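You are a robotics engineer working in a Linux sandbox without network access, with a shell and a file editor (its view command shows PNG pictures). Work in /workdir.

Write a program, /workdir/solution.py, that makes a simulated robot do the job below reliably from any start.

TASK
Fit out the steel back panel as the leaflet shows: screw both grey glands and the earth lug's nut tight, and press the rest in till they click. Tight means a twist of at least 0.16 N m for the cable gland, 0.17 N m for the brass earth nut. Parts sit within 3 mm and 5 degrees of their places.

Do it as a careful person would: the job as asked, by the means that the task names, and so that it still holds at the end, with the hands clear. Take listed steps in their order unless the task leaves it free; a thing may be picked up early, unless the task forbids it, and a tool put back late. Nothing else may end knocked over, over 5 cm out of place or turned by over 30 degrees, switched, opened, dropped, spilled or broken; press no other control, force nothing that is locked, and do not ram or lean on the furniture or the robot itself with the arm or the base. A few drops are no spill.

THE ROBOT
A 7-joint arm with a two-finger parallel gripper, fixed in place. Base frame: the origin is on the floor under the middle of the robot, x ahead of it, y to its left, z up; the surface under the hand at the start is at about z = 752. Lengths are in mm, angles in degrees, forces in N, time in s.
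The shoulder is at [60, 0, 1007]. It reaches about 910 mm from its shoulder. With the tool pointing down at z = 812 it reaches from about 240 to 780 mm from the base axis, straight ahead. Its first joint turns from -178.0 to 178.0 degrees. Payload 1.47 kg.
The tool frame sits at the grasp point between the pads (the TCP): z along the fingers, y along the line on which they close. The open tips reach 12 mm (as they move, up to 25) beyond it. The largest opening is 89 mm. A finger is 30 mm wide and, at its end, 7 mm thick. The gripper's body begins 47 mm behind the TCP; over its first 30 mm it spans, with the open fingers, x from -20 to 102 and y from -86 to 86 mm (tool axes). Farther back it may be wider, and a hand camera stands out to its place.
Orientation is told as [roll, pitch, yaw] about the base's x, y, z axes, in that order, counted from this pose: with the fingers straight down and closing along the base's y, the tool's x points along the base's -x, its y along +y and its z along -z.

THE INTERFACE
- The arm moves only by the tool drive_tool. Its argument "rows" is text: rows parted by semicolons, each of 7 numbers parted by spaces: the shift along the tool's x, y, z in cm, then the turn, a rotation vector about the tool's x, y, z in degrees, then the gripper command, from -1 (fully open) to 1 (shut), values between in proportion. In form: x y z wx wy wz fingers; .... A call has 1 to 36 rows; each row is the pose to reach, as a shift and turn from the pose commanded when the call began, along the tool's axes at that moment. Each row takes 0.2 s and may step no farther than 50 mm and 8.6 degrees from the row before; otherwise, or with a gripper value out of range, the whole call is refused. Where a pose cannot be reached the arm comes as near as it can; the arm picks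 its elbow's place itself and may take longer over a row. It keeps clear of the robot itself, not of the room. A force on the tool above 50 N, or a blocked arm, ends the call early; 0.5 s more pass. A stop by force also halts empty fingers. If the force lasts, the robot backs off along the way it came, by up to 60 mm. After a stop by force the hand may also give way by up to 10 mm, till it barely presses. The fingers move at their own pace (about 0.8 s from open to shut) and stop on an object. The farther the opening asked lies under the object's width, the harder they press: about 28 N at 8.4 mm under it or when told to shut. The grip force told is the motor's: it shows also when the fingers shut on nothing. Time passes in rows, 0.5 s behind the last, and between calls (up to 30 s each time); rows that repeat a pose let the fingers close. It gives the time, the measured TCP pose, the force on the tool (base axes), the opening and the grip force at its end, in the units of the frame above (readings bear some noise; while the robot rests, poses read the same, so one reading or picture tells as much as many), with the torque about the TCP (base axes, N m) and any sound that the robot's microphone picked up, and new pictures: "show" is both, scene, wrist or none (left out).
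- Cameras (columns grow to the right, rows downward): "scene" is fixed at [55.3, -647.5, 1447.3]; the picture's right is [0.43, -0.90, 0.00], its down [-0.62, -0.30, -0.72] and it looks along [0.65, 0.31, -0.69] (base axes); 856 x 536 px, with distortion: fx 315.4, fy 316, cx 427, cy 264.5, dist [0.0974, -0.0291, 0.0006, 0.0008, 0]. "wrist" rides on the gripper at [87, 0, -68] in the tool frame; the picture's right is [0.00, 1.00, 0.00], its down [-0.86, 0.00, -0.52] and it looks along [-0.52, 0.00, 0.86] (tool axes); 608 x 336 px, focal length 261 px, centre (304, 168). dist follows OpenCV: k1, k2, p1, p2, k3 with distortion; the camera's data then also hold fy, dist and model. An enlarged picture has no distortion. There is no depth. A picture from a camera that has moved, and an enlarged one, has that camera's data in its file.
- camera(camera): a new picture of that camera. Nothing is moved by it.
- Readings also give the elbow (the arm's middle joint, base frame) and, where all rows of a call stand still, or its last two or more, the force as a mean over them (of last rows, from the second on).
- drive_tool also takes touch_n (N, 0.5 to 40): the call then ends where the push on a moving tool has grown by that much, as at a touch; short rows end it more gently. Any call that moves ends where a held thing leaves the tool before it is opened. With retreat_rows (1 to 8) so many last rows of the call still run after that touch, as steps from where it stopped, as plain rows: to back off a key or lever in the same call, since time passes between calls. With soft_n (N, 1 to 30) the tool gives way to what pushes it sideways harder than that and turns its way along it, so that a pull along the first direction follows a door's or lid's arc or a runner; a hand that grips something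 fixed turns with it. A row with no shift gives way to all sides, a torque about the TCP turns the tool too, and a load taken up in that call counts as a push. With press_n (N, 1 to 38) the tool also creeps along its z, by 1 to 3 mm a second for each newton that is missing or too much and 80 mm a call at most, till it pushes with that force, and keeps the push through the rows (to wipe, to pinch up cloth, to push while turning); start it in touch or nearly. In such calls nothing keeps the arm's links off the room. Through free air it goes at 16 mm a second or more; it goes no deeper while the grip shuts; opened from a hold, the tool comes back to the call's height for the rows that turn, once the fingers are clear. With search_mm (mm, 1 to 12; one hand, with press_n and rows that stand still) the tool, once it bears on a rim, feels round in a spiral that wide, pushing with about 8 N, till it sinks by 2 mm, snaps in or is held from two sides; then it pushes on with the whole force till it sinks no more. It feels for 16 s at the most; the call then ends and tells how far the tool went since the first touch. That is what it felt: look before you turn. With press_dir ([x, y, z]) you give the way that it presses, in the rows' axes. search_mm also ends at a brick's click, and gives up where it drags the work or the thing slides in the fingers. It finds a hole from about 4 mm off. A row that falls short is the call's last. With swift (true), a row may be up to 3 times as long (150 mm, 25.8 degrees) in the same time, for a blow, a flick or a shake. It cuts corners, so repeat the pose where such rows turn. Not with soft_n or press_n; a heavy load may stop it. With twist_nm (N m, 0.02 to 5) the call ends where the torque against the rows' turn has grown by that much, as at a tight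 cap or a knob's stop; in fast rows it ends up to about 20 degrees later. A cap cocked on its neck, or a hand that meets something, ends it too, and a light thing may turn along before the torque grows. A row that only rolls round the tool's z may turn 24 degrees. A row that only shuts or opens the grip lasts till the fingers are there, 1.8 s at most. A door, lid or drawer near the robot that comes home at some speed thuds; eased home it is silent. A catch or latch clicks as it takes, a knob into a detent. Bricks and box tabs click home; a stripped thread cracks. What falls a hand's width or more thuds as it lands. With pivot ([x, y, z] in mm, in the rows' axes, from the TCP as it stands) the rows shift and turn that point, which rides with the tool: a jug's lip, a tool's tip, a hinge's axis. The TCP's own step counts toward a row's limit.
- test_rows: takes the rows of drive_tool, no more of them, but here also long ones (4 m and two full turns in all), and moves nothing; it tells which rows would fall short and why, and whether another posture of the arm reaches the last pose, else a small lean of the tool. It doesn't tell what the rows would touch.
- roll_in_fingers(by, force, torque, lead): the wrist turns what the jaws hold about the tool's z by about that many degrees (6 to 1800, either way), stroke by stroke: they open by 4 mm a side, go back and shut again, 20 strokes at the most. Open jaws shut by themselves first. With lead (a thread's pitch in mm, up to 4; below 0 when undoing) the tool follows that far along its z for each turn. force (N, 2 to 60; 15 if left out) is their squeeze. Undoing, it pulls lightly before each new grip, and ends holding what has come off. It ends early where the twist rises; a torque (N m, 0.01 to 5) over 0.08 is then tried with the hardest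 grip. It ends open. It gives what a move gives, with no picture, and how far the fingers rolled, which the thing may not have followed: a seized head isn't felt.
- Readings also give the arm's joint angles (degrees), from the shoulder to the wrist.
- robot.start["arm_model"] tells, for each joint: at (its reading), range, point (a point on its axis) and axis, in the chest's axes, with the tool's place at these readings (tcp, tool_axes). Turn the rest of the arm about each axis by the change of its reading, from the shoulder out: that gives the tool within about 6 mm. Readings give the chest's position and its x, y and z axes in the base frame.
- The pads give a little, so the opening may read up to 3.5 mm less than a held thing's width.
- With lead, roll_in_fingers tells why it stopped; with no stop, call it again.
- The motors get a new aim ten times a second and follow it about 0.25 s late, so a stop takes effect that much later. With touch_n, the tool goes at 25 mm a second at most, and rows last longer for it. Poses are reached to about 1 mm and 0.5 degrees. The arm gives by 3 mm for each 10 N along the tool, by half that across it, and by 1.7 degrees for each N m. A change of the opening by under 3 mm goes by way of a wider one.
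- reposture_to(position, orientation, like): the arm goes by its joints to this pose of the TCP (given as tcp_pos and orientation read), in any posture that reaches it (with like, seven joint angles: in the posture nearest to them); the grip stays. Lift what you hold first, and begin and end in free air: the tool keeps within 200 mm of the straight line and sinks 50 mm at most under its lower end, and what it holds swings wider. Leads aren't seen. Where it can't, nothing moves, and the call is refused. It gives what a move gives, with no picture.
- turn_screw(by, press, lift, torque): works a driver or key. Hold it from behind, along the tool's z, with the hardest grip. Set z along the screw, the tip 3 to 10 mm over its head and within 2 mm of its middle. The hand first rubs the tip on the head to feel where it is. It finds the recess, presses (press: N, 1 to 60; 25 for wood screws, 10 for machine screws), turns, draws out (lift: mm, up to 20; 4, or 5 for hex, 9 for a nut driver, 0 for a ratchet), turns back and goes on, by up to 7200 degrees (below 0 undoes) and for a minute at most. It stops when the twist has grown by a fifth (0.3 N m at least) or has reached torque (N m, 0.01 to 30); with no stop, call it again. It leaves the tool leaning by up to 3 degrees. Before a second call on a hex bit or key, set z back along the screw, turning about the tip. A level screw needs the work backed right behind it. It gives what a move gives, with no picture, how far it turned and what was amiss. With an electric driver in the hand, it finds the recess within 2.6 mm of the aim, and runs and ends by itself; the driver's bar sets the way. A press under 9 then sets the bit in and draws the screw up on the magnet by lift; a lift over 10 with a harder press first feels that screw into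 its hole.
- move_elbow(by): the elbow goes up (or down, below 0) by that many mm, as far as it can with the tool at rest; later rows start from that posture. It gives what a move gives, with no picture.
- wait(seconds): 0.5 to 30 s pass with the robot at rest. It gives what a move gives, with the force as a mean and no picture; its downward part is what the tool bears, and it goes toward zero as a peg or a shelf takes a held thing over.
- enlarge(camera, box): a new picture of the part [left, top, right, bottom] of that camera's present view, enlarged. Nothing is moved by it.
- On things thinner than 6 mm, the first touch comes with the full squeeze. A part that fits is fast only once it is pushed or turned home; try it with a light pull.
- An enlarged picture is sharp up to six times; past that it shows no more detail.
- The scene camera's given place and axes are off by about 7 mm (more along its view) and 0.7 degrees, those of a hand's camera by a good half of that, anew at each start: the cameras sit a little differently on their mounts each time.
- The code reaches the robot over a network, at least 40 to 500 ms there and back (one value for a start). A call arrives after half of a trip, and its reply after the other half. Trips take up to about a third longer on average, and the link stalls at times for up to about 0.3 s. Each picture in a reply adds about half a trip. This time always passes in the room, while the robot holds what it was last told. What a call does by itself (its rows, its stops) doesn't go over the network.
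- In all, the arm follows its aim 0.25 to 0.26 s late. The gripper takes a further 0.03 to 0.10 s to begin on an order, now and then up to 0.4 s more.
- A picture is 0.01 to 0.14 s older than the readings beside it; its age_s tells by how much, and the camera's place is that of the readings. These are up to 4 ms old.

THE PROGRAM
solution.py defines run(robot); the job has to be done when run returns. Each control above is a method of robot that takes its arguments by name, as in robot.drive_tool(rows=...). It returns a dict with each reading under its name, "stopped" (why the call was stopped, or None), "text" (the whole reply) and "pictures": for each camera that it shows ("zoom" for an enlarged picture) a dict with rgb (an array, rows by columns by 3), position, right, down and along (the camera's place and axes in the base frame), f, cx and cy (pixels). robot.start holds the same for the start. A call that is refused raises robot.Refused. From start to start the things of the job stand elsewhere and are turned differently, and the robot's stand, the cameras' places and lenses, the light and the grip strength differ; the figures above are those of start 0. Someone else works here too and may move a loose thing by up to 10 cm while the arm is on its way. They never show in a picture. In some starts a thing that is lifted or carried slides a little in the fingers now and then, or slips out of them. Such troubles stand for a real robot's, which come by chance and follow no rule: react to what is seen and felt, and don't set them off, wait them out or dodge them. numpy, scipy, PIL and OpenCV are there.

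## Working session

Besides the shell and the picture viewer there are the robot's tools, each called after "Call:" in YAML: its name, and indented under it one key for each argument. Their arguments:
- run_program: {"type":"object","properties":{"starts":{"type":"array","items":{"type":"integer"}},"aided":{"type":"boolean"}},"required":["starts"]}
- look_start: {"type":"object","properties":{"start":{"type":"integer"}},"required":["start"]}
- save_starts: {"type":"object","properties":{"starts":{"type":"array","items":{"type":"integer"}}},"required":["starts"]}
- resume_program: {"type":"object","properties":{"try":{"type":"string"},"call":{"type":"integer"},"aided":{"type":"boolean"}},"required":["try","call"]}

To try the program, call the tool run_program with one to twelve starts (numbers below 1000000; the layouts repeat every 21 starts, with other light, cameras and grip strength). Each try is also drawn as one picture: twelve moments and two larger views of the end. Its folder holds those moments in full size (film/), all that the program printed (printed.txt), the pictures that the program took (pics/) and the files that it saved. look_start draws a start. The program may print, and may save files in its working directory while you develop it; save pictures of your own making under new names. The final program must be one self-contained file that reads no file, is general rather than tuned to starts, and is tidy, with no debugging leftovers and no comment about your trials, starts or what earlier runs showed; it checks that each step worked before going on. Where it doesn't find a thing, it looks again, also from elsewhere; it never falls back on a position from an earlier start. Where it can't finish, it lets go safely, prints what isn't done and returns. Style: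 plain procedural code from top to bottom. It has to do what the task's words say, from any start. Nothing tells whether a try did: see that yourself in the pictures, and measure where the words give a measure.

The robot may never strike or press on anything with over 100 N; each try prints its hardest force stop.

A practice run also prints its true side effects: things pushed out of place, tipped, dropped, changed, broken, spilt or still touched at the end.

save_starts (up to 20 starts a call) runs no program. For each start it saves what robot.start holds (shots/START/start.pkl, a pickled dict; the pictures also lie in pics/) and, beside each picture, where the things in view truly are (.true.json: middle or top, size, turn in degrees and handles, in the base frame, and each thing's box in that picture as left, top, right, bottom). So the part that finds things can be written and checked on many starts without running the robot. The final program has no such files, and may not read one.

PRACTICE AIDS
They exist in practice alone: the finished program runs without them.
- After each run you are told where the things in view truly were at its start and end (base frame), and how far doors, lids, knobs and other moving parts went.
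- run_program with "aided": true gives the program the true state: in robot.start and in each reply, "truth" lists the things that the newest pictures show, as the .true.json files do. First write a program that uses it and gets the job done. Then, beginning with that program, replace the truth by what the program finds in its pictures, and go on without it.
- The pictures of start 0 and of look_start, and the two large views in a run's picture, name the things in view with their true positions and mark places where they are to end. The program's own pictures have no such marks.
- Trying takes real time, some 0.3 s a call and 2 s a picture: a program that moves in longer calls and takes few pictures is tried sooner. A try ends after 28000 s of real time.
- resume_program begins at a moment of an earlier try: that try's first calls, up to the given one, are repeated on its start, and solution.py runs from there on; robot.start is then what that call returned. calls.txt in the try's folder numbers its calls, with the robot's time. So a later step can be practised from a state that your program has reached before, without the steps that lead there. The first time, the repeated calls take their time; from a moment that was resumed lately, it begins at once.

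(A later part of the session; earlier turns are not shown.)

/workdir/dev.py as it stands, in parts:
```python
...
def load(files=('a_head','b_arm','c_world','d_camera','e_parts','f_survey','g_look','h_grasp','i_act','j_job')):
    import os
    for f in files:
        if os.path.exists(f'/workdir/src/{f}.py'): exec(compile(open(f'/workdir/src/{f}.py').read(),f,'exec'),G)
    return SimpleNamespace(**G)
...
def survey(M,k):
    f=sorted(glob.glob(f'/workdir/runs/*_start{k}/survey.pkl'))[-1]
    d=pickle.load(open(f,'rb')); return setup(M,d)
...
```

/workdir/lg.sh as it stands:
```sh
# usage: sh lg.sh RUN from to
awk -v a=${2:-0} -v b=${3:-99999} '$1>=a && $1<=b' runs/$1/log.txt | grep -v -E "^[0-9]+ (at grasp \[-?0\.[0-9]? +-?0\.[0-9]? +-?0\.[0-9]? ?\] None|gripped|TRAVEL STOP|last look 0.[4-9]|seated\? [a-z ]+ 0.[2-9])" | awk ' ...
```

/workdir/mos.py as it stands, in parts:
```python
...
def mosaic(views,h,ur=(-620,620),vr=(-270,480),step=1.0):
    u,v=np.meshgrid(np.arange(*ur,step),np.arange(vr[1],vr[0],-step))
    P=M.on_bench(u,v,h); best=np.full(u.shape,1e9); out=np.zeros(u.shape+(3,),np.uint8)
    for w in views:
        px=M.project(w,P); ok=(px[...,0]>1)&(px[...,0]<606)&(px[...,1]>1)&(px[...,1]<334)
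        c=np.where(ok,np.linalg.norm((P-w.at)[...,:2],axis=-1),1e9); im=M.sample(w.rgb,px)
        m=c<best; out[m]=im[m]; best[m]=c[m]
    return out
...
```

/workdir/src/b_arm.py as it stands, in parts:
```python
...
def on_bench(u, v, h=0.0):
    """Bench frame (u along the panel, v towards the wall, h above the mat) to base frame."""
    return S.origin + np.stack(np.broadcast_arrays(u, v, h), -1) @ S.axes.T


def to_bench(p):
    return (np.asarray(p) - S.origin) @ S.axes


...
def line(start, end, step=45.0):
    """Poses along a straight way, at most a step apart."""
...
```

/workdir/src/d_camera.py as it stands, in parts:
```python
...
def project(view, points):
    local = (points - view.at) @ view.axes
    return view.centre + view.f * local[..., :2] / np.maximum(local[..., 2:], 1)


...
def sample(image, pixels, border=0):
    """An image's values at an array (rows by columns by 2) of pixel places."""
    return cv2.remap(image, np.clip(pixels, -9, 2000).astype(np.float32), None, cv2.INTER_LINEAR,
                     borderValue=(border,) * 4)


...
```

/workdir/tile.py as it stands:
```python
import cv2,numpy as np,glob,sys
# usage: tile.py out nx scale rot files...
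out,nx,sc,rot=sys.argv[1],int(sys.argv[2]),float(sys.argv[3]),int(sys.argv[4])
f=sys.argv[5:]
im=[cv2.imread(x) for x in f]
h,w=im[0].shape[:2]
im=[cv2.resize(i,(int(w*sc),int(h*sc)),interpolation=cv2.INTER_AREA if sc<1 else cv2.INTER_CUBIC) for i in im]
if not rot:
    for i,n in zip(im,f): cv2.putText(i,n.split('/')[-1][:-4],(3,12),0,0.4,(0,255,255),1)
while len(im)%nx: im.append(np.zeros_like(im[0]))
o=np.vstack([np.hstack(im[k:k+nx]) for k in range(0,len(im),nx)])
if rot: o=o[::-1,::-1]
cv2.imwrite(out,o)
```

```bash
cd /workdir && cat src/g_look.py; cat x_test.py; cat dev.py
```

```text
# ---------------------------------------------------------------- fitting a part's shape to pictures

def prepare(view, kind):
    """A view with its picture made ready for fitting: colour, and likeness to the part, sharp and soft."""
    layers = np.dstack([view.rgb * S.balance, colours(view)[kind.colour]]).astype(np.float32)
    sharp, soft = (cv2.GaussianBlur(layers, None, blur) for blur in (0.9, 2.5))
    return SimpleNamespace(**vars(view), sharp=sharp, soft=soft)


def visible_edges(kind, p, R, eye):
    """Points on the edges that an eye sees, the directions across them, their weights, and which bound the colour."""
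    edges, eye = kind.edges, (eye - p) @ R
    front, other_front = (np.sum((eye - edges.at) * normal, 1) > 0 for normal in (edges.one, edges.other))
    use = np.nonzero((front != other_front) | (front & edges.crease))[0]
    at, way = edges.at[use], unit(eye - edges.at[use])
    hidden, inner = np.zeros((2, len(use)), bool)
    for planes in kind.planes:
        slope = way @ planes[:, :3].T
        meet = -(at @ planes[:, :3].T + planes[:, 3] + 0.2) / np.where(np.abs(slope) < 1e-6, 1e-6, slope)
        enter, leave = np.where(slope < 0, meet, -999).max(1), np.where(slope >= 0, meet, 999).min(1)
        hidden |= (enter < leave) & (leave > 0.1)
        inner |= enter < leave
    use, way, outer = use[~hidden], way[~hidden], ~inner[~hidden]
    across = np.cross(edges.along[use], way)
    weight = edges.length[use] * np.linalg.norm(across, axis=1) * np.where(outer, 1, 0.5)
    across = unit(across * np.sign(np.sum(across * (edges.one + edges.other)[use], 1) + 1e-9)[:, None])
    return p + edges.at[use] @ R.T, across @ R.T, weight, outer & edges.coloured[use]


def contrast(one, other):
    """How far two colours lie apart, hue counting more than brightness."""
    change = one[..., :3] - other[..., :3]
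    grey = change.mean(-1, keepdims=True)
    return np.linalg.norm(0.6 * grey + 1.5 * (change - grey), axis=-1)


def find_edges(view, at, across, bounds, reach):
    """How far across each model edge the picture's edge lies, and how sure that is."""
    spacing = max(np.mean(np.linalg.norm(at - view.at, axis=1)) / view.f, 0.2)
    steps = spacing * np.arange(-int(reach / spacing) - 6, int(reach / spacing) + 7)
    pixels = project(view, at[:, None] + across[:, None] * steps[:, None])
    seen = sample(view.sharp, pixels, np.nan)
    change = np.nan_to_num(contrast(seen[:, :-2], seen[:, 2:]))
    before, middle, after = change[:, 3:-5], change[:, 4:-4], change[:, 5:-3]
    level = np.nan_to_num(seen[:, 5:-5, 1]) + 25
    sure = np.tanh((middle - 0.6 * np.minimum(change[:, :-8], change[:, 8:])) / level / 0.07)
    inside, outside = np.nan_to_num(seen[:, 1:-9, 3]), np.nan_to_num(seen[:, 9:-1, 3])
    sure *= np.where(bounds[:, None], 0.1 + 0.3 * inside + 0.6 * np.clip(inside - outside, 0, 1), 0.7)
    sure *= (middle >= before) & (middle > after)
    offsets = steps[5:-5] + spacing * np.clip(0.5 * (after - before) / (2 * middle - after - before + 1e-6), -0.5, 0.5)
    best = np.arange(len(at)), np.argmax(sure * np.exp(-2 * (offsets / (reach + 0.3)) ** 2), 1)
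    return offsets[best], np.maximum(sure[best], 0)


def refine(kind, p, R, views, reaches, loose=(5, 5, 5, 30, 30, 30), frame=np.eye(3), resting=True):
    """Moves a pose till the part's edges lie on the pictures' edges; also gives each view's score.

    loose tells how far it is likely to shift along and turn about the frame's axes.
    """
    stiffness = np.diag(1 / np.r_[loose[:3], np.radians(loose[3:])] ** 2)
    moved = np.zeros(6)
    for reach in reaches:
        middle = p + R @ kind.middle
        normal, pull, scores = stiffness.copy(), -stiffness @ moved, []
        for view in views:
            at, across, weight, bounds = visible_edges(kind, p, R, view.at)
            offsets, sure = find_edges(view, at, across, bounds & resting, reach)
            usual = weight.sum() / 2 + kind.girth
            if resting:
                weight = weight * in_sight(at + 0.7 * Z, view.at)
            scores.append((sure * np.exp(-2 * offsets ** 2) - 0.15) @ weight / usual)
            J = np.hstack([across @ frame, np.cross(at - middle, across) @ frame])
            trust = weight * sure ** 2 / (1 + (2.5 * offsets / reach) ** 2) / (0.3 * reach + 0.3) ** 2
            normal += J.T * trust @ J
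            pull += J.T @ (trust * offsets)
        step = np.linalg.solve(normal, pull)
        moved += step
        R = Rotation.from_rotvec(frame @ step[3:]).as_matrix() @ R
        p = middle + frame @ step[:3] - R @ kind.middle
    return p, R, np.array(scores)


def attitudes(kind):
    """Ways that a part of this kind may be turned as it lies."""
    period, flat = kind.period, kind.middle[2] < 9
    for tilt in (0, 180):
        for spin in np.arange(0, period, 12 if flat or period < 90 else 22.5) if period else [0]:
            yield turn(Z, spin) @ turn(Y, tilt)
    for tilt in () if flat and period < 360 else (45, 90) if period else (22, 45, 68, 92):
        for bearing in range(0, 360, 30):
            for spin in np.arange(0, period, min(period / 2, 90)) if period else [0]:
                yield turn(Z, bearing) @ turn(Y, tilt) @ turn(Z, spin)


def rest_height(kind, R, middles, heights):
    """How high a part's middle lies when it rests on a height map, at bench places of its middle."""
    points = (kind.points - kind.middle) @ R.T @ S.axes
    points = points[np.argsort(points[:, 2])[:int(0.7 * len(points)):2]]
    return (height_at(heights, middles[:, None, :2] + points[:, :2]) - points[:, 2]).max(1)


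def rough_poses(kind, views, point, spread):
    """The best place for each attitude on a coarse grid round a point, as (score, p, R)."""
    low, high = -grow(-S.ground, 3), grow(S.ground, 2)
    grid = np.stack(np.meshgrid(*[np.arange(-half, half + 1, 2.5) for half in spread], [0]), -1).reshape(-1, 3)
    grid = (grid + to_bench(point)) * [1, 1, 0]
    found = []
    for R in attitudes(kind):
        lowest, highest = (rest_height(kind, R, grid, heights) for heights in (low, high))
        middles = np.vstack([(grid + (lowest + up)[:, None] * Z)[lowest + up < highest + 1] for up in (0, 3, 6, 9, 12)])
        middles = on_bench(*middles.T)
        score, nominal = 0, middles.mean(0)
        for view in views:
            at, across, weight, bounds = (a[::3] for a in visible_edges(kind, nominal - R @ kind.middle, R, view.at))
            places = (middles - nominal)[:, None] + at
            inside, outside = (sample(view.soft, project(view, places + side * across)) for side in (-1.2, 1.2))
            edge = np.tanh(contrast(inside, outside) / (inside[..., 1] + outside[..., 1] + 50) / 0.06)
            match = 0.4 * edge + bounds * (0.8 * inside[..., 3] - 0.6 * outside[..., 3])
            score += match @ weight / weight.sum() / len(views)
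        found.append((score.max(), middles[score.argmax()] - R @ kind.middle, R))
    return sorted(found, key=lambda pose: -pose[0])


def fit_pose(kind, views, point, spread):
    """The pose in which a part of this kind best explains the pictures, as (score, p, R)."""
    views = [prepare(view, kind) for view in views]
    low, high = -grow(-S.ground, 1), grow(S.heights, 1)

    def polish(p, R):
        p, R, scores = refine(kind, p, R, views, (3, 2.5, 2, 1.5, 1.2, 1, 0.7))
        middle = to_bench(p + R @ kind.middle)[None]
        lowest, highest = (rest_height(kind, R, middle, heights)[0] for heights in (low, high))
        afloat = middle[0, 2] - np.clip(middle[0, 2], lowest, highest)
        fit = (scores.mean() - 0.05 * np.clip(abs(afloat) - 0.8, 0, 3), p, R)
        if 0.8 < abs(afloat) < 5:
            p, R, scores = refine(kind, p - afloat * Z, R, views, (2.5, 2, 1.5, 1.2, 1, 0.7), (5, 5, 0.01, 2, 2, 30))
        return max(fit, (scores.mean() if abs(afloat) < 5 else -1, p, R), key=lambda fit: fit[0])

    rough = rough_poses(kind, views, point, spread)
    rough.insert(0, next(pose for pose in rough if pose[2][2, 2] > 0.99))
    best = max((polish(p, R) for _, p, R in rough[:9]), key=lambda fit: fit[0])
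    if best[0] < CLEAR_FIT:
        best = max([best] + [polish(p, R) for _, p, R in rough[9:20]], key=lambda fit: fit[0])
    if best[0] < CLEAR_FIT or best[2][2, 2] < 0.999:
        for axis in np.vstack([np.eye(3), -np.eye(3)] * 2):
            _, p, R = best
            turned = turn(axis, 16) @ R
            best = max(best, polish(p + (R - turned) @ kind.middle, turned), key=lambda fit: fit[0])
    return best

TCPS = {1: [532, -40, 1037], 9: [381, 135, 1086], 7: [451, 74, 1086], 2: [374, -343, 1073], 0: [381, 362, 1049], 5: [438, 22, 1094], 6: [454, -87, 1018], 8: [391, -14, 1095]}
def which():
    return next((k for k in TCPS if np.linalg.norm(np.array(TCPS[k]) - S.robot.start["tcp_pos"]) < 2), None)
LUGS = (1, 9, 7, 2)
def dev_jobs(jobs):
    k = which(); dev_log("which", k)
    S.dev_rng = np.random.default_rng(300 + k)
    return [jobs[11]] if k in LUGS else [jobs[i] for i in {0: (8, 13), 5: (3, 8), 6: (8, 9), 8: (0, 1, 8)}[k]]
_seat = seat
SEEN = []
def seat(part, job):
    k, rng = which(), S.dev_rng
    n = sum(j is job for j in SEEN)
    if n < (2 if job.kind in ("lug", "grille") else 1):
        SEEN.append(job)
        a, b = to_bench(S.p), to_bench(job.p)
        for _ in range(10):
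            u, v, _ = b + (a - b) * rng.uniform(0, 0.5) + np.r_[rng.normal(0, 12, 2), 0]
            if k in LUGS: u, v = [(rng.uniform(20, 150), rng.uniform(-50, 50)), (rng.uniform(340, 480), rng.uniform(-80, 40))][n]
            if job.kind == "gland": u, v = to_bench(job.p)[:2] + rng.normal(0, 15, 2)
            R = S.R if k not in LUGS else S.R @ turn(X, rng.choice([-55, -50, 50, 55]))
            if go_near(on_bench(u, v, height_at(S.room, np.array([u, v])) + 25), R, Z, rng.uniform(15, 35)):
                dev_log("DROP", job.kind, to_bench(S.p).round(), round(angle(R[:, 2], -Z)))
                set_fingers(S.held.width + 35)
                S.held, S.stale = None, True
                return
    return _seat(part, job)

def do_all(jobs):
    for job in jobs:
        job.done = do(job)
import pickle,glob,json,sys,re
from types import SimpleNamespace
G={"dev_log":lambda *a:None}
def load(files=('a_head','b_arm','c_world','d_camera','e_parts','f_survey','g_look','h_grasp','i_act','j_job')):
    import os
    for f in files:
        if os.path.exists(f'/workdir/src/{f}.py'): exec(compile(open(f'/workdir/src/{f}.py').read(),f,'exec'),G)
    return SimpleNamespace(**G)
def setup(M,d):
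    import numpy as np
    S=M.S; S.mount,S.origin,S.axes=d['mount'],d['origin'],d['axes']
    S.robot=SimpleNamespace(start=d['start'])
    S.shoulder=np.array(d['start']['chest position'])+np.array(d['start']['arm_model']['point'][0])@np.array(d['start']['chest axes'])
    return [M.corrected(p,S.mount) for p in d['views']]
def survey(M,k):
    f=sorted(glob.glob(f'/workdir/runs/*_start{k}/survey.pkl'))[-1]
    d=pickle.load(open(f,'rb')); return setup(M,d)
def truth(k):
    L=[]
    for c in ('scene','wrist'):
        for t in json.load(open(f'/workdir/shots/{k%21}/pics/000_{c}.true.json'))['things']:
            if not any(t['name']==o['name'] and t['centre']==o['centre'] for o in L): L.append(t)
    return L
```

```bash
cd /workdir && sh lg.sh 031_start50 900 1180 200; sh lg.sh 031_start51 640 780 200
```

```text
900 low [[-196, 151, 64], [-87, 121, 73], [22, 91, 76], [131, 60, 89], [240, 30, 91], [349, 0, 60], [458, 0, 58]]
910 carried [ 12. 2. -16. -1. 11. 5. -6.] [ 0. -0.1 -0.8]
910 hold 0.31 [-1.2 -0.7 2.7] -0.7 no truth
916 put [500. -42. 0.] [-0.5 0.4 0.2] [-0.2, -0.6, 1.9] False
933 inspect black 0.62 -> grille 0.73 [499.5 -43.4 8.5] t0 3 no truth
933 --- grasp grille direct True lean 0 tool 0 x 0 open 65 rest 0
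950 at grasp [ 0.3 0.3 -0.4] None
953 low [[499, -43, 55], [402, 0, 59], [306, 0, 77], [209, 5, 91], [112, 21, 87], [16, 38, 87]]
958 CARRY STOP [103. 22. 88.] stopped in row 23: the held thing left the tool; the commanded pose is now the measured one
959 LOST 0.0 [106. 22. 138.] None
970 REFUSED [ 4. -29. 1. 120. -12. 78. 50.] [-54. -51. 0. 133. 3. 81. -9.]
1002 SURVEY black:1.32/40@-330,84 black:0.94/24@-416,-64 black:0.93/24@-152,-168 black:0.92/23@-344,-138 black:0.92/23@-242,-186 red:0.91/24@46,-166 green:0.89/22@220,-40 brass:0.82/22@256,-88 black:0
1028 inspect black 2.00 -> grille 0.14 [118.8 27.6 40. ] t4 5 no truth
1028 --- grasp grille direct True lean 0 tool 0 x -10 open 65 rest 0
1040 last look 0.18 [-1.1 -0. 0.1]
1050 at grasp [ 0. -0.3 0.7] None
1054 low [[115, 37, 90], [83, 40, 90], [50, 42, 90], [18, 45, 89], [-15, 47, 90], [-47, 50, 88], [-80, 52, 77]]
1059 carried [-12. 1. 14. -0. -9. 0. 6.] [ 0.7 0.1 -0.8]
1059 hold 0.28 [ 3.7 -0.3 -3.7] -9.0 no truth
1082 press 14 3 [-5.6, 0.4, 13.5] ['went[-3.2, -3.3, 0.0]']
1084 eased [0.8, -0.8, 6.5] []
1084 depth [-2.7 -3.7 1.4]
1096 press 22 0 [-7.2, 4.1, 22.2] []
1098 press 34 0 [-13.0, 6.8, 34.8] []
1100 NOT DONE grille []
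1122 inspect black 0.14 -> grille 0.64 [-62.2 51.7 35.6] t5 5 no truth
1122 --- grasp grille direct True lean 0 tool 0 x 0 open 65 rest 0
1142 low [[-62, 52, 82], [-70, 52, 82]]
1144 carried [ 0. -0. -0. 0. 0. -0. 0.] [-1.1 0.3 0.6]
1144 hold 0.50 [-2.9 -0.2 1.3] -3.4 no truth
1155 press 14 3 [0.0, -0.3, -0.1] ['went[-2.4, -1.8, -7.6]', 'heard: snap', sank
1155 depth [-1.9 -2.4 -1.2]
1158 DONE grille ['snap']
1169 inspect green 0.89 -> green lamp 0.54 [218.9 -40.1 19.1] t11 3 no truth
1169 --- grasp green lamp direct True lean 0 tool 11 x 2 open 34 rest 0
645 put [460. -42. 0.] [ 0.4 -0.1 0. ] [-0.7, 0.9, 0.5] True
648 --- grasp clip direct True lean 0 tool 32 x 2 open 27 rest 0
653 last look 0.23 [ 0.6 -0.2 0. ]
666 low [[265, -141, 81], [244, -88, 84], [224, -36, 81], [203, 0, 85], [182, 0, 85], [161, 0, 83], [140, 0, 81]]
672 carried [-16. 1. 17. -0. -9. 1. 7.] [ 0.2 -0.1 0.5]
672 hold 0.30 [-4.7 0.1 -0.3] 2.8 no truth
689 press 14 3 [-0.3, 3.9, 5.2] ['went[9.1, -0.8, -0.3]']
690 eased [0.2, 0.6, 4.4] []
690 depth [ 9.6 -1.8 9. ]
707 press 14 6 [4.2, -0.4, 7.6] ['went[-0.5, -7.4, -0.1]']
708 eased [1.2, -1.1, 6.8] []
708 depth [ 8.2 -9.1 9.2]
710 low [[137, 7, 87], [194, 0, 82], [252, 0, 76], [309, 0, 64], [367, 0, 64], [424, 0, 64], [481, 0, 49]]
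716 carried [-7. 0. 8. 0. -6. 0. 4.] [-1.1 -0.4 -2.3]
716 hold 0.41 [-1.1 0. -3.5] 1.5 no truth
720 put [530. -42. 0.] [0.1 0.1 5.8] [0.2, 0.4, -0.1] True
736 inspect white 0.81 -> clip 0.83 [459.6 -41.1 10.9] t1 3 no truth
736 --- grasp clip direct True lean 0 tool 0 x 0 open 27 rest 0
755 low [[460, -41, 58], [405, 0, 62], [350, 0, 62], [295, 0, 62], [240, 0, 82], [185, 0, 83], [130, 0, 79]]
761 carried [-22. 2. 23. -0. -13. 1. 9.] [-0.1 -0.4 0.4]
761 hold 0.52 [-0.2 0.1 -0.2] 0.3 no truth
767 press 14 3 [-0.2, 0.2, -0.6] ['went[-0.3, 0.5, -0.7]', 'heard: snap', sank
767 depth [-0.4 0.2 0.1]
771 DONE clip ['snap']
```

```bash
cd /workdir && cat src/d_camera.py; cat picof.py; cat mos.py
```

```text
# ---------------------------------------------------------------- the hand camera

def corrected(picture, mount):
    """A picture whose camera data are put right by the mount's shift and turn."""
    axes = Rotation.from_matrix(np.array([picture[k] for k in ("right", "down", "along")]).T).as_matrix()
    return SimpleNamespace(given=picture, rgb=picture.get("rgb"), f=picture["f"],
                           centre=np.array([picture["cx"], picture["cy"]]) - 0.5,
                           at=picture["position"] + axes @ mount[:3],
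                           axes=axes @ Rotation.from_rotvec(mount[3:], degrees=True).as_matrix())


def camera_at(p, R):
    """The hand camera as it would stand at a tool pose."""
    right, down, along = (R @ CAMERA_AXES).T
    return corrected(dict(position=p + R @ CAMERA_AT, right=right, down=down, along=along,
                          f=FOCAL, cx=WIDTH / 2, cy=HEIGHT / 2), S.mount)


def project(view, points):
    local = (points - view.at) @ view.axes
    return view.centre + view.f * local[..., :2] / np.maximum(local[..., 2:], 1)


def rays(view, pixels):
    flat = (np.asarray(pixels, float) - view.centre) / view.f
    return np.concatenate([flat, np.ones_like(flat[..., :1])], -1) @ view.axes.T


def hit_level(view, pixels, z):
    """Where the rays through pixels meet a level plane."""
    way = rays(view, pixels)
    return view.at + way * (z - view.at[2]) / np.minimum(way[..., 2:], -0.02)


def sample(image, pixels, border=0):
    """An image's values at an array (rows by columns by 2) of pixel places."""
    return cv2.remap(image, np.clip(pixels, -9, 2000).astype(np.float32), None, cv2.INTER_LINEAR,
                     borderValue=(border,) * 4)


def zoom(times, pixel):
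    """An enlarged picture round a pixel of the hand camera's present view."""
    half = np.array([WIDTH, HEIGHT]) / 2 / np.clip(times, 1, 6)
    middle = np.clip(pixel, half, [WIDTH, HEIGHT] - half)
    box = [int(round(edge)) for edge in np.r_[middle - half, middle + half]]
    return corrected(S.robot.enlarge(camera="wrist", box=box)["pictures"]["zoom"], S.mount)


def zoom_on(point, span):
    """An enlarged picture of a point, about span mm high."""
    view = camera_at(S.p, S.R)
    depth = (point - view.at) @ view.axes[:, 2]
    return zoom(HEIGHT * depth / (FOCAL * span), project(view, point))


def view_pose(eye, target, yaw, row=101):
    """The tool pose with the camera at eye and the target in the given row of its picture."""
    R = turn(Z, yaw) @ DOWN
    R = swing(R @ CAMERA_AXES @ [0, (row - HEIGHT / 2) / FOCAL, 1], target - eye) @ R
    return eye - R @ CAMERA_AT, R


def viewpoints(target, count, distance=195, slants=(42, 54, 28), variety=0.0):
    """Tool poses from which the hand camera sees a point from well apart.

    Earlier slants are liked better; variety is the weight given to turning the tool differently.
    """
    poses, eyes, costs = [], [], []
    for bearing in range(0, 360, 20):
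        for rank, slant in enumerate(slants):
            eye = target + distance * turn(Z, bearing) @ turn(Y, slant) @ Z
            for spin in (0, -50, 50, -110, 110, 180):
                poses.append(view_pose(eye, target, bearing + 180 + spin, 140))
                eyes.append(eye)
                costs.append(7 * rank + abs(spin) / 10)
    p, R, eyes = np.array([pose[0] for pose in poses]), np.array([pose[1] for pose in poses]), np.array(eyes)
    q, usable = inverse(p, R)
    usable &= (headroom(p, R, 20) > 0) & arm_clear(q)
    hidden = 15 * ~in_sight(target - 8 * Z, eyes) + 100 * ~in_sight(target + 8 * Z, eyes)
    costs = np.array(costs) + hidden + 1000 * ~usable
    apart, now, chosen = np.full(len(p), 60 + 200 * variety), np.array(S.reply["joint angles"]), []
    for _ in range(count):
        best = np.argmin(costs - apart + np.abs(q - now).sum(1) / 25)
        if usable[best]:
            chosen.append((p[best], R[best]))
        turned = turn_between(R, R[best]) / 2 + angle(R[:, :, 2], R[best, :, 2])
        apart, now = np.minimum(apart, angle(eyes - target, eyes[best] - target) + variety * turned), q[best]
    return chosen


# ---------------------------------------------------------------- finding the panel

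def dark_spots(view):
    """Pixel places and areas of small dark spots on a bright ground."""
    grey = view.rgb.mean(2).astype(np.float32)
    ground = cv2.morphologyEx(grey, cv2.MORPH_CLOSE, np.ones((21, 21), np.uint8))
    _, _, stats, middles = cv2.connectedComponentsWithStats(
        ((grey < 0.68 * ground) & (ground > 90)).astype(np.uint8))
    width, height, area = stats[:, 2:].T
    keep = (area >= 5) & (area < 300) & (area > 0.6 * width * height)
    keep &= np.maximum(width, height) < 2.2 * np.minimum(width, height)
    return middles[keep], area[keep]


def match_panel(view):
    """Sets the bench frame from the panel's holes, if the picture shows their pattern."""
    pixels, areas = dark_spots(view)
    if len(pixels) < 8:
        return False
    level = view.at[2] - 480
    seen = hit_level(view, pixels, level)
    widths = 2 * np.sqrt(areas / np.pi) * ((seen - view.at) @ view.axes[:, 2]) / view.f
    spots, holes = seen[:, 0] + 1j * seen[:, 1], HOLES[:, 0] + 1j * HOLES[:, 1]
    one, other = np.nonzero(~np.eye(len(spots), dtype=bool))
    best = (0, None)
    for a, b in ((0, 2), (1, 3), (2, 4), (0, 4), (1, 8), (3, 9)):
        factor = (spots[one] - spots[other]) / (holes[a] - holes[b])
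        fits = (np.abs(np.abs(factor) - 1) < 0.25) & (widths[one] > 11) & (widths[other] > 9)
        placed = spots[one][fits, None] + factor[fits, None] * (holes - holes[a])
        gaps = np.abs(placed[..., None] - spots)
        scores = np.clip(1.5 - gaps.min(2) / 4, 0, 1).sum(1)
        if len(scores) and scores.max() > best[0]:
            best = (scores.max(), gaps[scores.argmax()])
    if best[0] < 8.5:
        return False
    used = best[1].min(1) < 5
    (factor, middle), *_ = np.linalg.lstsq(np.c_[holes[used], np.ones(used.sum())],
                                           spots[best[1].argmin(1)[used]], rcond=None)
    top = view.at + (np.array([middle.real, middle.imag, level]) - view.at) / abs(factor)
    S.origin, S.axes = top - PANEL_TOP * Z, turn(Z, np.degrees(np.angle(factor)))
    return True


def pattern_shift(view):
    """How far along u and v the panel's holes show from where they are expected."""
    u, v = np.meshgrid(np.arange(-215.0, 216), np.arange(-130.0, 131))
    grey = sample(view.rgb, project(view, on_bench(u, v, PANEL_TOP))).mean(2).astype(np.float32)
    ground = cv2.morphologyEx(grey, cv2.MORPH_CLOSE, np.ones((27, 27), np.uint8))
    pattern = sum(np.hypot(u - a, v - b) < width / 2 for a, b, width in HOLES)[30:-30, 30:-30]
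    match = cv2.matchTemplate((ground - grey) / (ground + 30), np.float32(pattern), cv2.TM_CCORR)
    return np.array(cv2.minMaxLoc(match)[3]) - 30


def hole_pixels(view, slack):
    """Which of the panel's holes a picture shows clearly, and at which pixels."""
    found = []
    for k, (u, v, width) in enumerate(HOLES + [*pattern_shift(view), 0]):
        half = width / 2 + slack
        du, dv = np.meshgrid(*[np.arange(-half, half, 0.3)] * 2)
        patch = sample(view.rgb, project(view, on_bench(u + du, v + dv, PANEL_TOP))).mean(2)
        rim = np.r_[patch[0], patch[-1], patch[:, 0], patch[:, -1]]
        ground, floor = np.median(rim), np.percentile(patch, 4)
        dark = np.clip((0.8 - (patch - floor) / max(ground - floor, 1)) / 0.5, 0, 1)
        area = dark.sum() * 0.3 ** 2 / (np.pi * width ** 2 / 4)
        if rim.min() > 0.72 * ground and floor < 0.5 * ground and 0.75 < area < 1.35:
            middle = on_bench(u + np.average(du, weights=dark), v + np.average(dv, weights=dark), PANEL_TOP)
            found.append((k, project(view, middle)))
    return found


def calibrate(views):
    """Fits the camera's mount and the bench frame to the holes; returns the mean miss in mm."""
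    def misses(x):
        axes, out = turn(Z, x[9]), [0.01 * x[:3], 0.1 * x[3:6]]
        for view, found in zip(views, seen):
            holes = np.c_[HOLES[[k for k, _ in found], :2], np.zeros(len(found))] @ axes.T + x[6:9]
            pixels = np.reshape([pixel for _, pixel in found], (-1, 2))
            out.append((hit_level(corrected(view.given, x[:6]), pixels, x[8]) - holes)[:, :2].ravel())
        return np.concatenate(out)

    for slack in (9, 6, 5):
        seen = [hole_pixels(corrected(view.given, S.mount), slack) for view in views]
        if sum(len(found) >= 3 for found in seen) < 6:
            return np.inf
        yaw = np.degrees(np.arctan2(S.axes[1, 0], S.axes[0, 0]))
        fit = least_squares(misses, np.r_[S.mount, S.origin + PANEL_TOP * Z, yaw], loss="soft_l1", f_scale=0.3)
        S.mount, S.origin, S.axes = fit.x[:6], fit.x[6:9] - PANEL_TOP * Z, turn(Z, fit.x[9])
    return np.abs(fit.fun[6:]).mean()


def bench_yaw():
    """The tool's yaw at which the hand camera stands on the wall's side."""
    return np.degrees(np.arctan2(S.axes[1, 1], S.axes[0, 1])) + 180


def locate_panel():
    """Looks round from high up for the panel, then measures it and the camera's mount."""
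    first = azimuth(S.p) / 2
    for bearing in first + np.array([0, -35, 35, -70, 70, 0, -15, 15, -105, 105]):
        eye = S.shoulder + turn(Z, bearing) @ [500, 0, 250]
        if not reposture(inverse(*view_pose(eye, eye - Z, bearing + 180, 125))[0][0]):
            continue
        set_fingers(FULL_OPENING)
        if not match_panel(zoom(1, [0, 0])):
            continue
        views = []
        for u, count, distance in ((0, 3, 360), (-80, 3, 220), (80, 3, 220)):
            middle = on_bench(u, -10, PANEL_TOP)
            for pose in viewpoints(middle, count, distance, (30, 12), 1.0):
                if travel(*pose):
                    views.append(zoom_on(middle, 230))
        dev_cal(views)  # DEV
        if calibrate(views) < 0.4:
            return True
    return False


def overview(stations):
    """Two wide pictures from each station, given as the bench place that it looks at."""
    views = []
    for u, v in stations:
        target, eye = on_bench(u, v), on_bench(u, v, 490)
        out = (eye - S.shoulder) * [1, 1, 0]
        eye += unit(out) * np.clip(np.linalg.norm(out), 340, 600) - out
        if travel(*view_pose(eye, target, bench_yaw())):
            views += [zoom(1.66, [column, 0]) for column in (0, WIDTH)]
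    return views
import sys,glob,os
run=sys.argv[1]; calls=[l.split() for l in open(f'runs/{run}/calls.txt') if 'enlarge' in l]
pics=sorted(glob.glob(f'runs/{run}/pics/*_zoom.png'),key=lambda f:int(os.path.basename(f).split('_')[0]))
assert len(calls)==len(pics),(len(calls),len(pics))
a,b=int(sys.argv[2]),int(sys.argv[3])
print(' '.join(p for c,p in zip(calls,pics) if a<=int(c[0])<=b))
import dev,numpy as np,cv2,sys
M=dev.load()
def mosaic(views,h,ur=(-620,620),vr=(-270,480),step=1.0):
    u,v=np.meshgrid(np.arange(*ur,step),np.arange(vr[1],vr[0],-step))
    P=M.on_bench(u,v,h); best=np.full(u.shape,1e9); out=np.zeros(u.shape+(3,),np.uint8)
    for w in views:
        px=M.project(w,P); ok=(px[...,0]>1)&(px[...,0]<606)&(px[...,1]>1)&(px[...,1]<334)
        c=np.where(ok,np.linalg.norm((P-w.at)[...,:2],axis=-1),1e9); im=M.sample(w.rgb,px)
        m=c<best; out[m]=im[m]; best[m]=c[m]
    return out
if __name__=='__main__':
    ims=[]
    for k in map(int,sys.argv[2:]):
        im=mosaic(dev.survey(M,k),10,step=1.6); cv2.putText(im,str(k),(10,30),0,1,(255,0,0),2); ims.append(im)
    while len(ims)%2: ims.append(ims[0]*0)
    cv2.imwrite(sys.argv[1],np.vstack([np.hstack(ims[i:i+2]) for i in range(0,len(ims),2)])[...,::-1])
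```

```bash
cd /workdir && ls runs/031_start48 | head -30; ls runs/031_start48/pics | tail -30; ls -d runs/*/survey.pkl | head -40; df -h . | tail -1; nproc; free -g
```

```text
calls.txt
film
film.png
hold_001.pkl
hold_002.pkl
hold_009.pkl
hold_010.pkl
log.txt
ov_001_hold.jpg
ov_002_hold.jpg
ov_003_seat.jpg
ov_004_insp.jpg
ov_005_insp.jpg
ov_006_insp.jpg
ov_007_insp.jpg
ov_008_insp.jpg
ov_009_hold.jpg
ov_010_hold.jpg
ov_011_seat.jpg
pics
printed.txt
solution.py
397_zoom.json
397_zoom.png
400_zoom.json
400_zoom.png
403_zoom.json
403_zoom.png
414_zoom.json
414_zoom.png
417_zoom.json
417_zoom.png
420_zoom.json
420_zoom.png
431_zoom.json
431_zoom.png
434_zoom.json
434_zoom.png
437_zoom.json
437_zoom.png
448_zoom.json
448_zoom.png
451_zoom.json
451_zoom.png
454_zoom.json
454_zoom.png
464_zoom.json
464_zoom.png
467_zoom.json
467_zoom.png
471_zoom.json
471_zoom.png
runs/015_start0/survey.pkl
runs/015_start8/survey.pkl
runs/016_start0/survey.pkl
runs/016_start1/survey.pkl
runs/016_start2/survey.pkl
runs/016_start3/survey.pkl
runs/016_start4/survey.pkl
runs/016_start5/survey.pkl
runs/016_start6/survey.pkl
runs/016_start7/survey.pkl
runs/016_start8/survey.pkl
runs/016_start9/survey.pkl
runs/017_start10/survey.pkl
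runs/017_start11/survey.pkl
runs/017_start12/survey.pkl
runs/017_start13/survey.pkl
runs/017_start14/survey.pkl
runs/017_start15/survey.pkl
runs/017_start16/survey.pkl
runs/017_start17/survey.pkl
runs/017_start18/survey.pkl
runs/017_start19/survey.pkl
/dev/vda        252G  8.3G   73G  11% /
2
               total        used        free      shared  buff/cache   available
Mem:               3           0           3           0           0           3
Swap:              0           0           0
```

```bash
cd /workdir && P=runs/031_start48/pics; python3 tile.py viz/m.png 2 1 0 $P/397_zoom.png $P/400_zoom.png $P/403_zoom.png $P/414_zoom.png $P/417_zoom.png $P/420_zoom.png
```

```text
(no output)
```

View /workdir/viz/m.png

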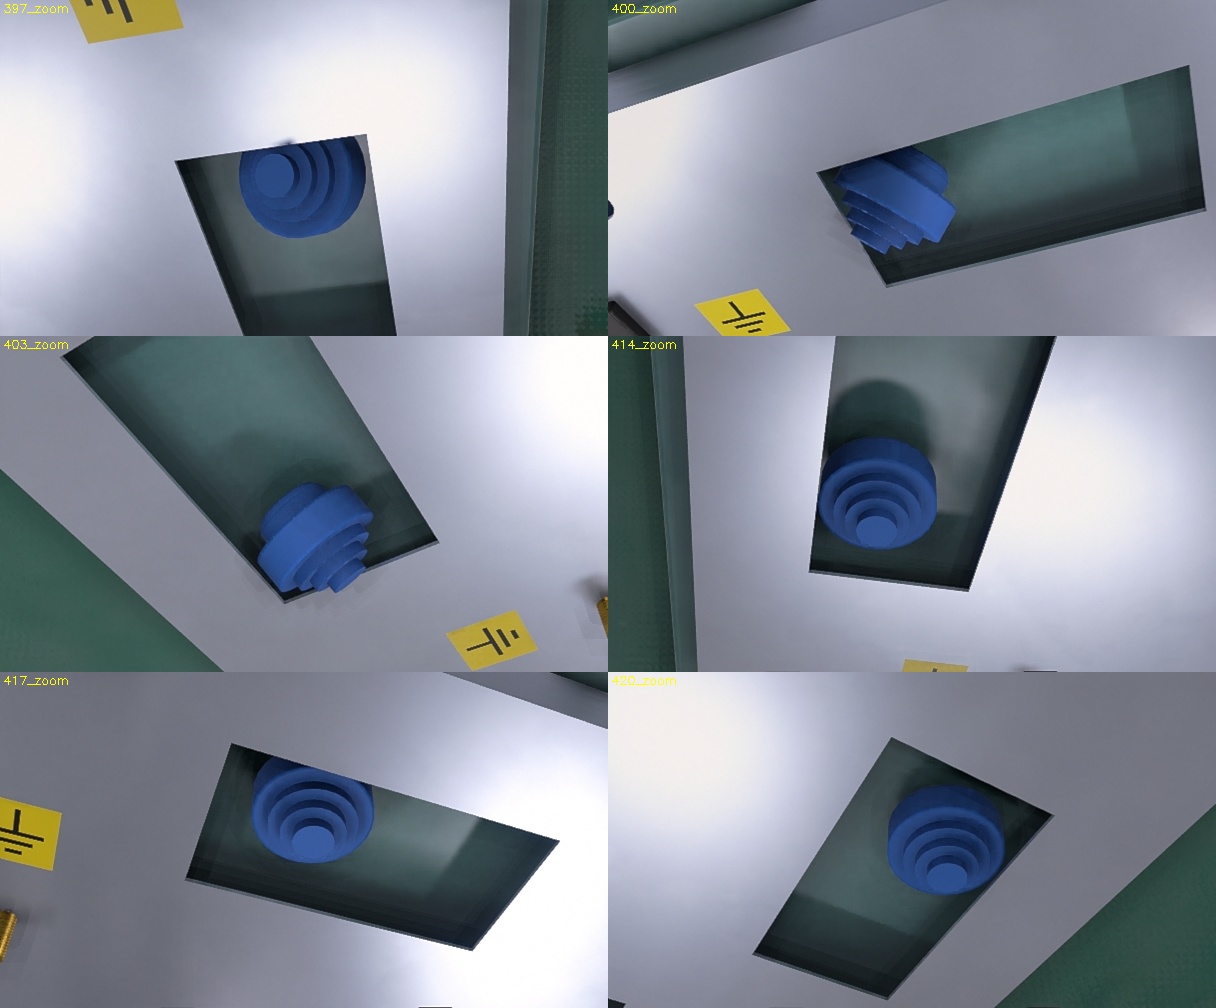

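```bash
cd /workdir && cat > t_plate.py <<'E'
import dev,numpy as np,cv2,pickle,glob
M=dev.load(); S=M.S
V=dev.survey(M,0)
# strips across the base plate's front edge, seen from each view
ims=[]
for w in V:
    for name,(u0,v0),(du,dv) in (('front',(0,-117),(0,1)),('back',(0,117),(0,1))):
        e=M.to_bench(w.at)
        t=np.arange(-30,30,0.15); s=np.arange(-10,10,0.5)
        T,Sx=np.meshgrid(t,s)
        px=M.project(w,M.on_bench(u0+Sx,v0+T,0))
        if px.min()<0 or px[...,0].max()>607 or px[...,1].max()>335: continue
        im=M.sample(w.rgb,px).copy()
        for h,c in ((0,(255,0,0)),(8,(255,255,0)),(12,(0,255,255))):
            vv=e[1]+(v0-e[1])*e[2]/(e[2]-h); x=int((vv-v0+30)/0.15); cv2.line(im,(x,0),(x,8),c,1)
        vv=e[1]+(np.sign(v0)*105-e[1])*e[2]/(e[2]-30); x=int((vv-v0+30)/0.15); cv2.line(im,(x,0),(x,8),(255,0,255),1)
        cv2.putText(im,f'{name} {e[1]:.0f}',(2,35),0,.4,(255,255,255),1); ims.append(im)
cv2.imwrite('viz/m.png',cv2.resize(np.vstack(sorted(ims,key=lambda i:0)),None,fx=2,fy=2)[...,::-1]); print(len(ims))
E
python3 t_plate.py
```

```text
12
```

View /workdir/viz/m.png

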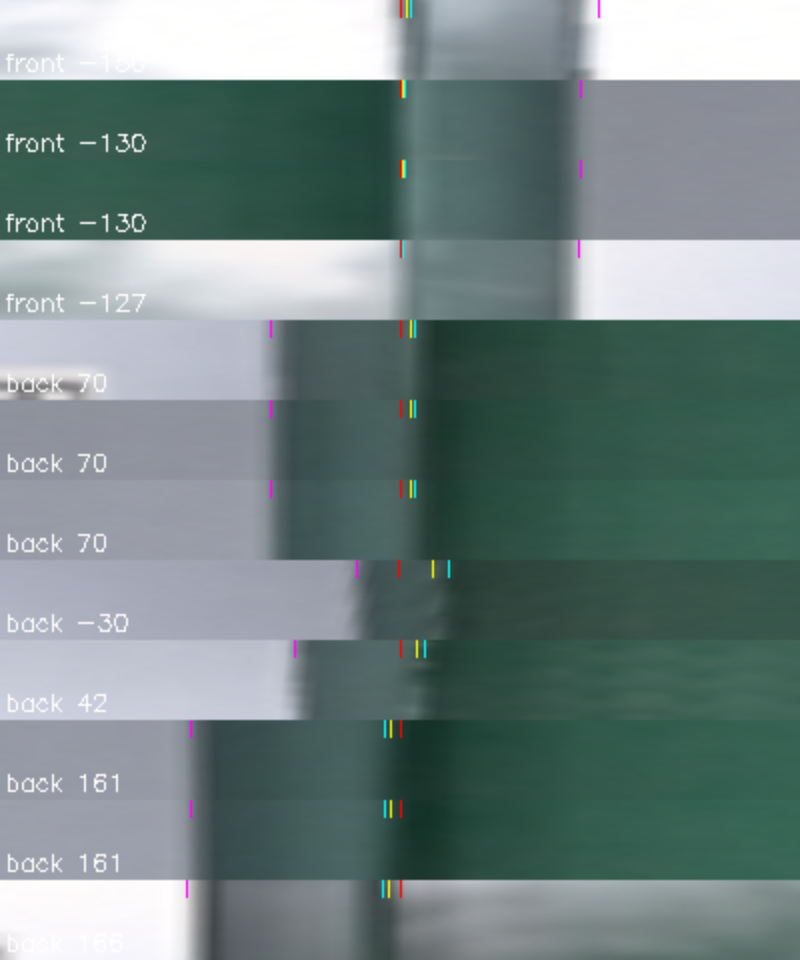

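```bash
cd /workdir && cat > t_plate.py <<'E'
import dev,numpy as np,cv2,pickle,glob
M=dev.load(); S=M.S
V=dev.survey(M,0)
ims=[]
for u0 in (-205,205):
  got=[]
  for w in V:
        e=M.to_bench(w.at)
        U,Vv=np.meshgrid(np.arange(-45,45,0.4)+u0,np.arange(135,-135,-0.4))
        px=M.project(w,M.on_bench(U,Vv,12))
        ok=(px.min(-1)>0)&(px[...,0]<607)&(px[...,1]<335)
        if ok.mean()<0.55: continue
        im=M.sample(w.rgb,px).copy()
        for uu in (190,202,210,230):
            x=int((np.sign(u0)*uu-u0+45)/0.4)
            for y in range(0,675,60): cv2.line(im,(x,y),(x,y+6),(255,0,255),1)
        cv2.putText(im,f'{e[0]:.0f},{e[1]:.0f}',(2,15),0,.4,(255,255,0),1); got.append((abs(e[0]-u0),im))
  ims+=[i for _,i in sorted(got,key=lambda g:g[0])[:3]]
cv2.imwrite('viz/m.png',np.hstack(ims)[...,::-1]); print(len(ims))
E
python3 t_plate.py
```

```text
6
```

View /workdir/viz/m.png

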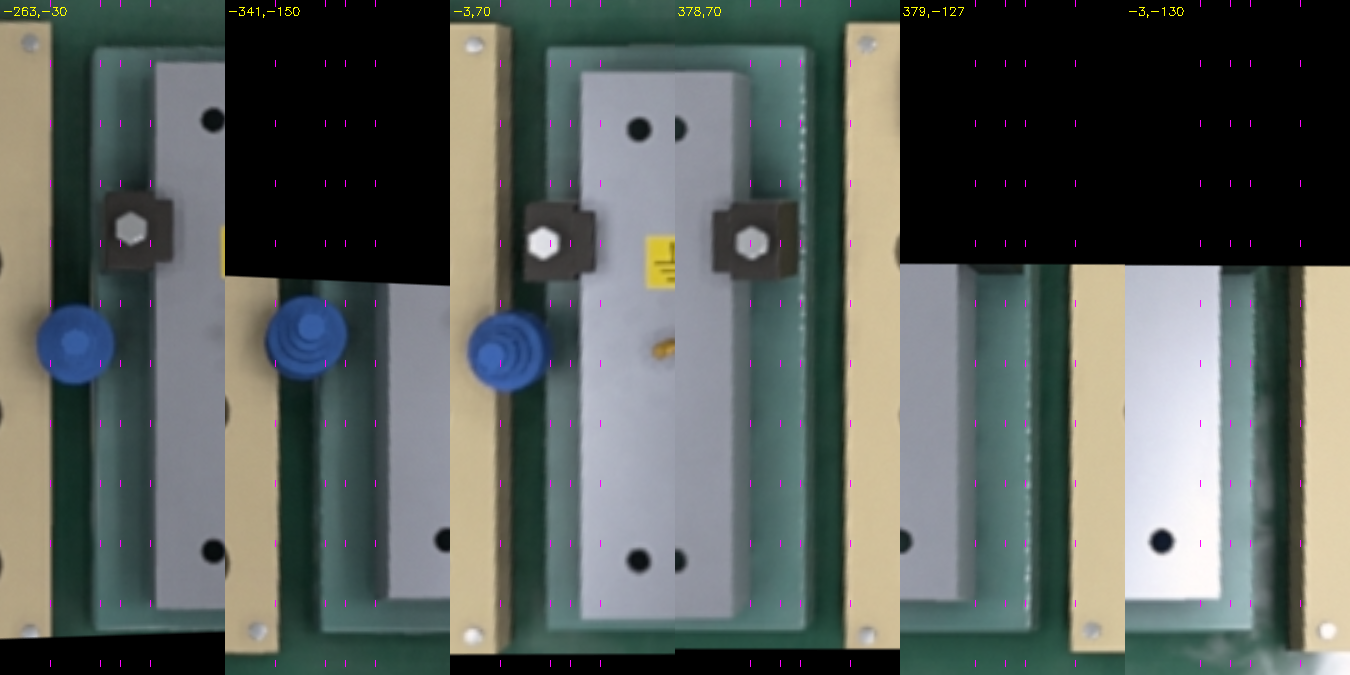

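```bash
cd /workdir && python3 - <<'E'
import mos,dev,cv2,numpy as np
ims=[mos.mosaic(dev.survey(mos.M,k),0,(-800,800),(-330,480),1.3) for k in (0,6)]
cv2.imwrite('viz/m.png',np.vstack(ims)[...,::-1])
E
```

```text
(no output)
```

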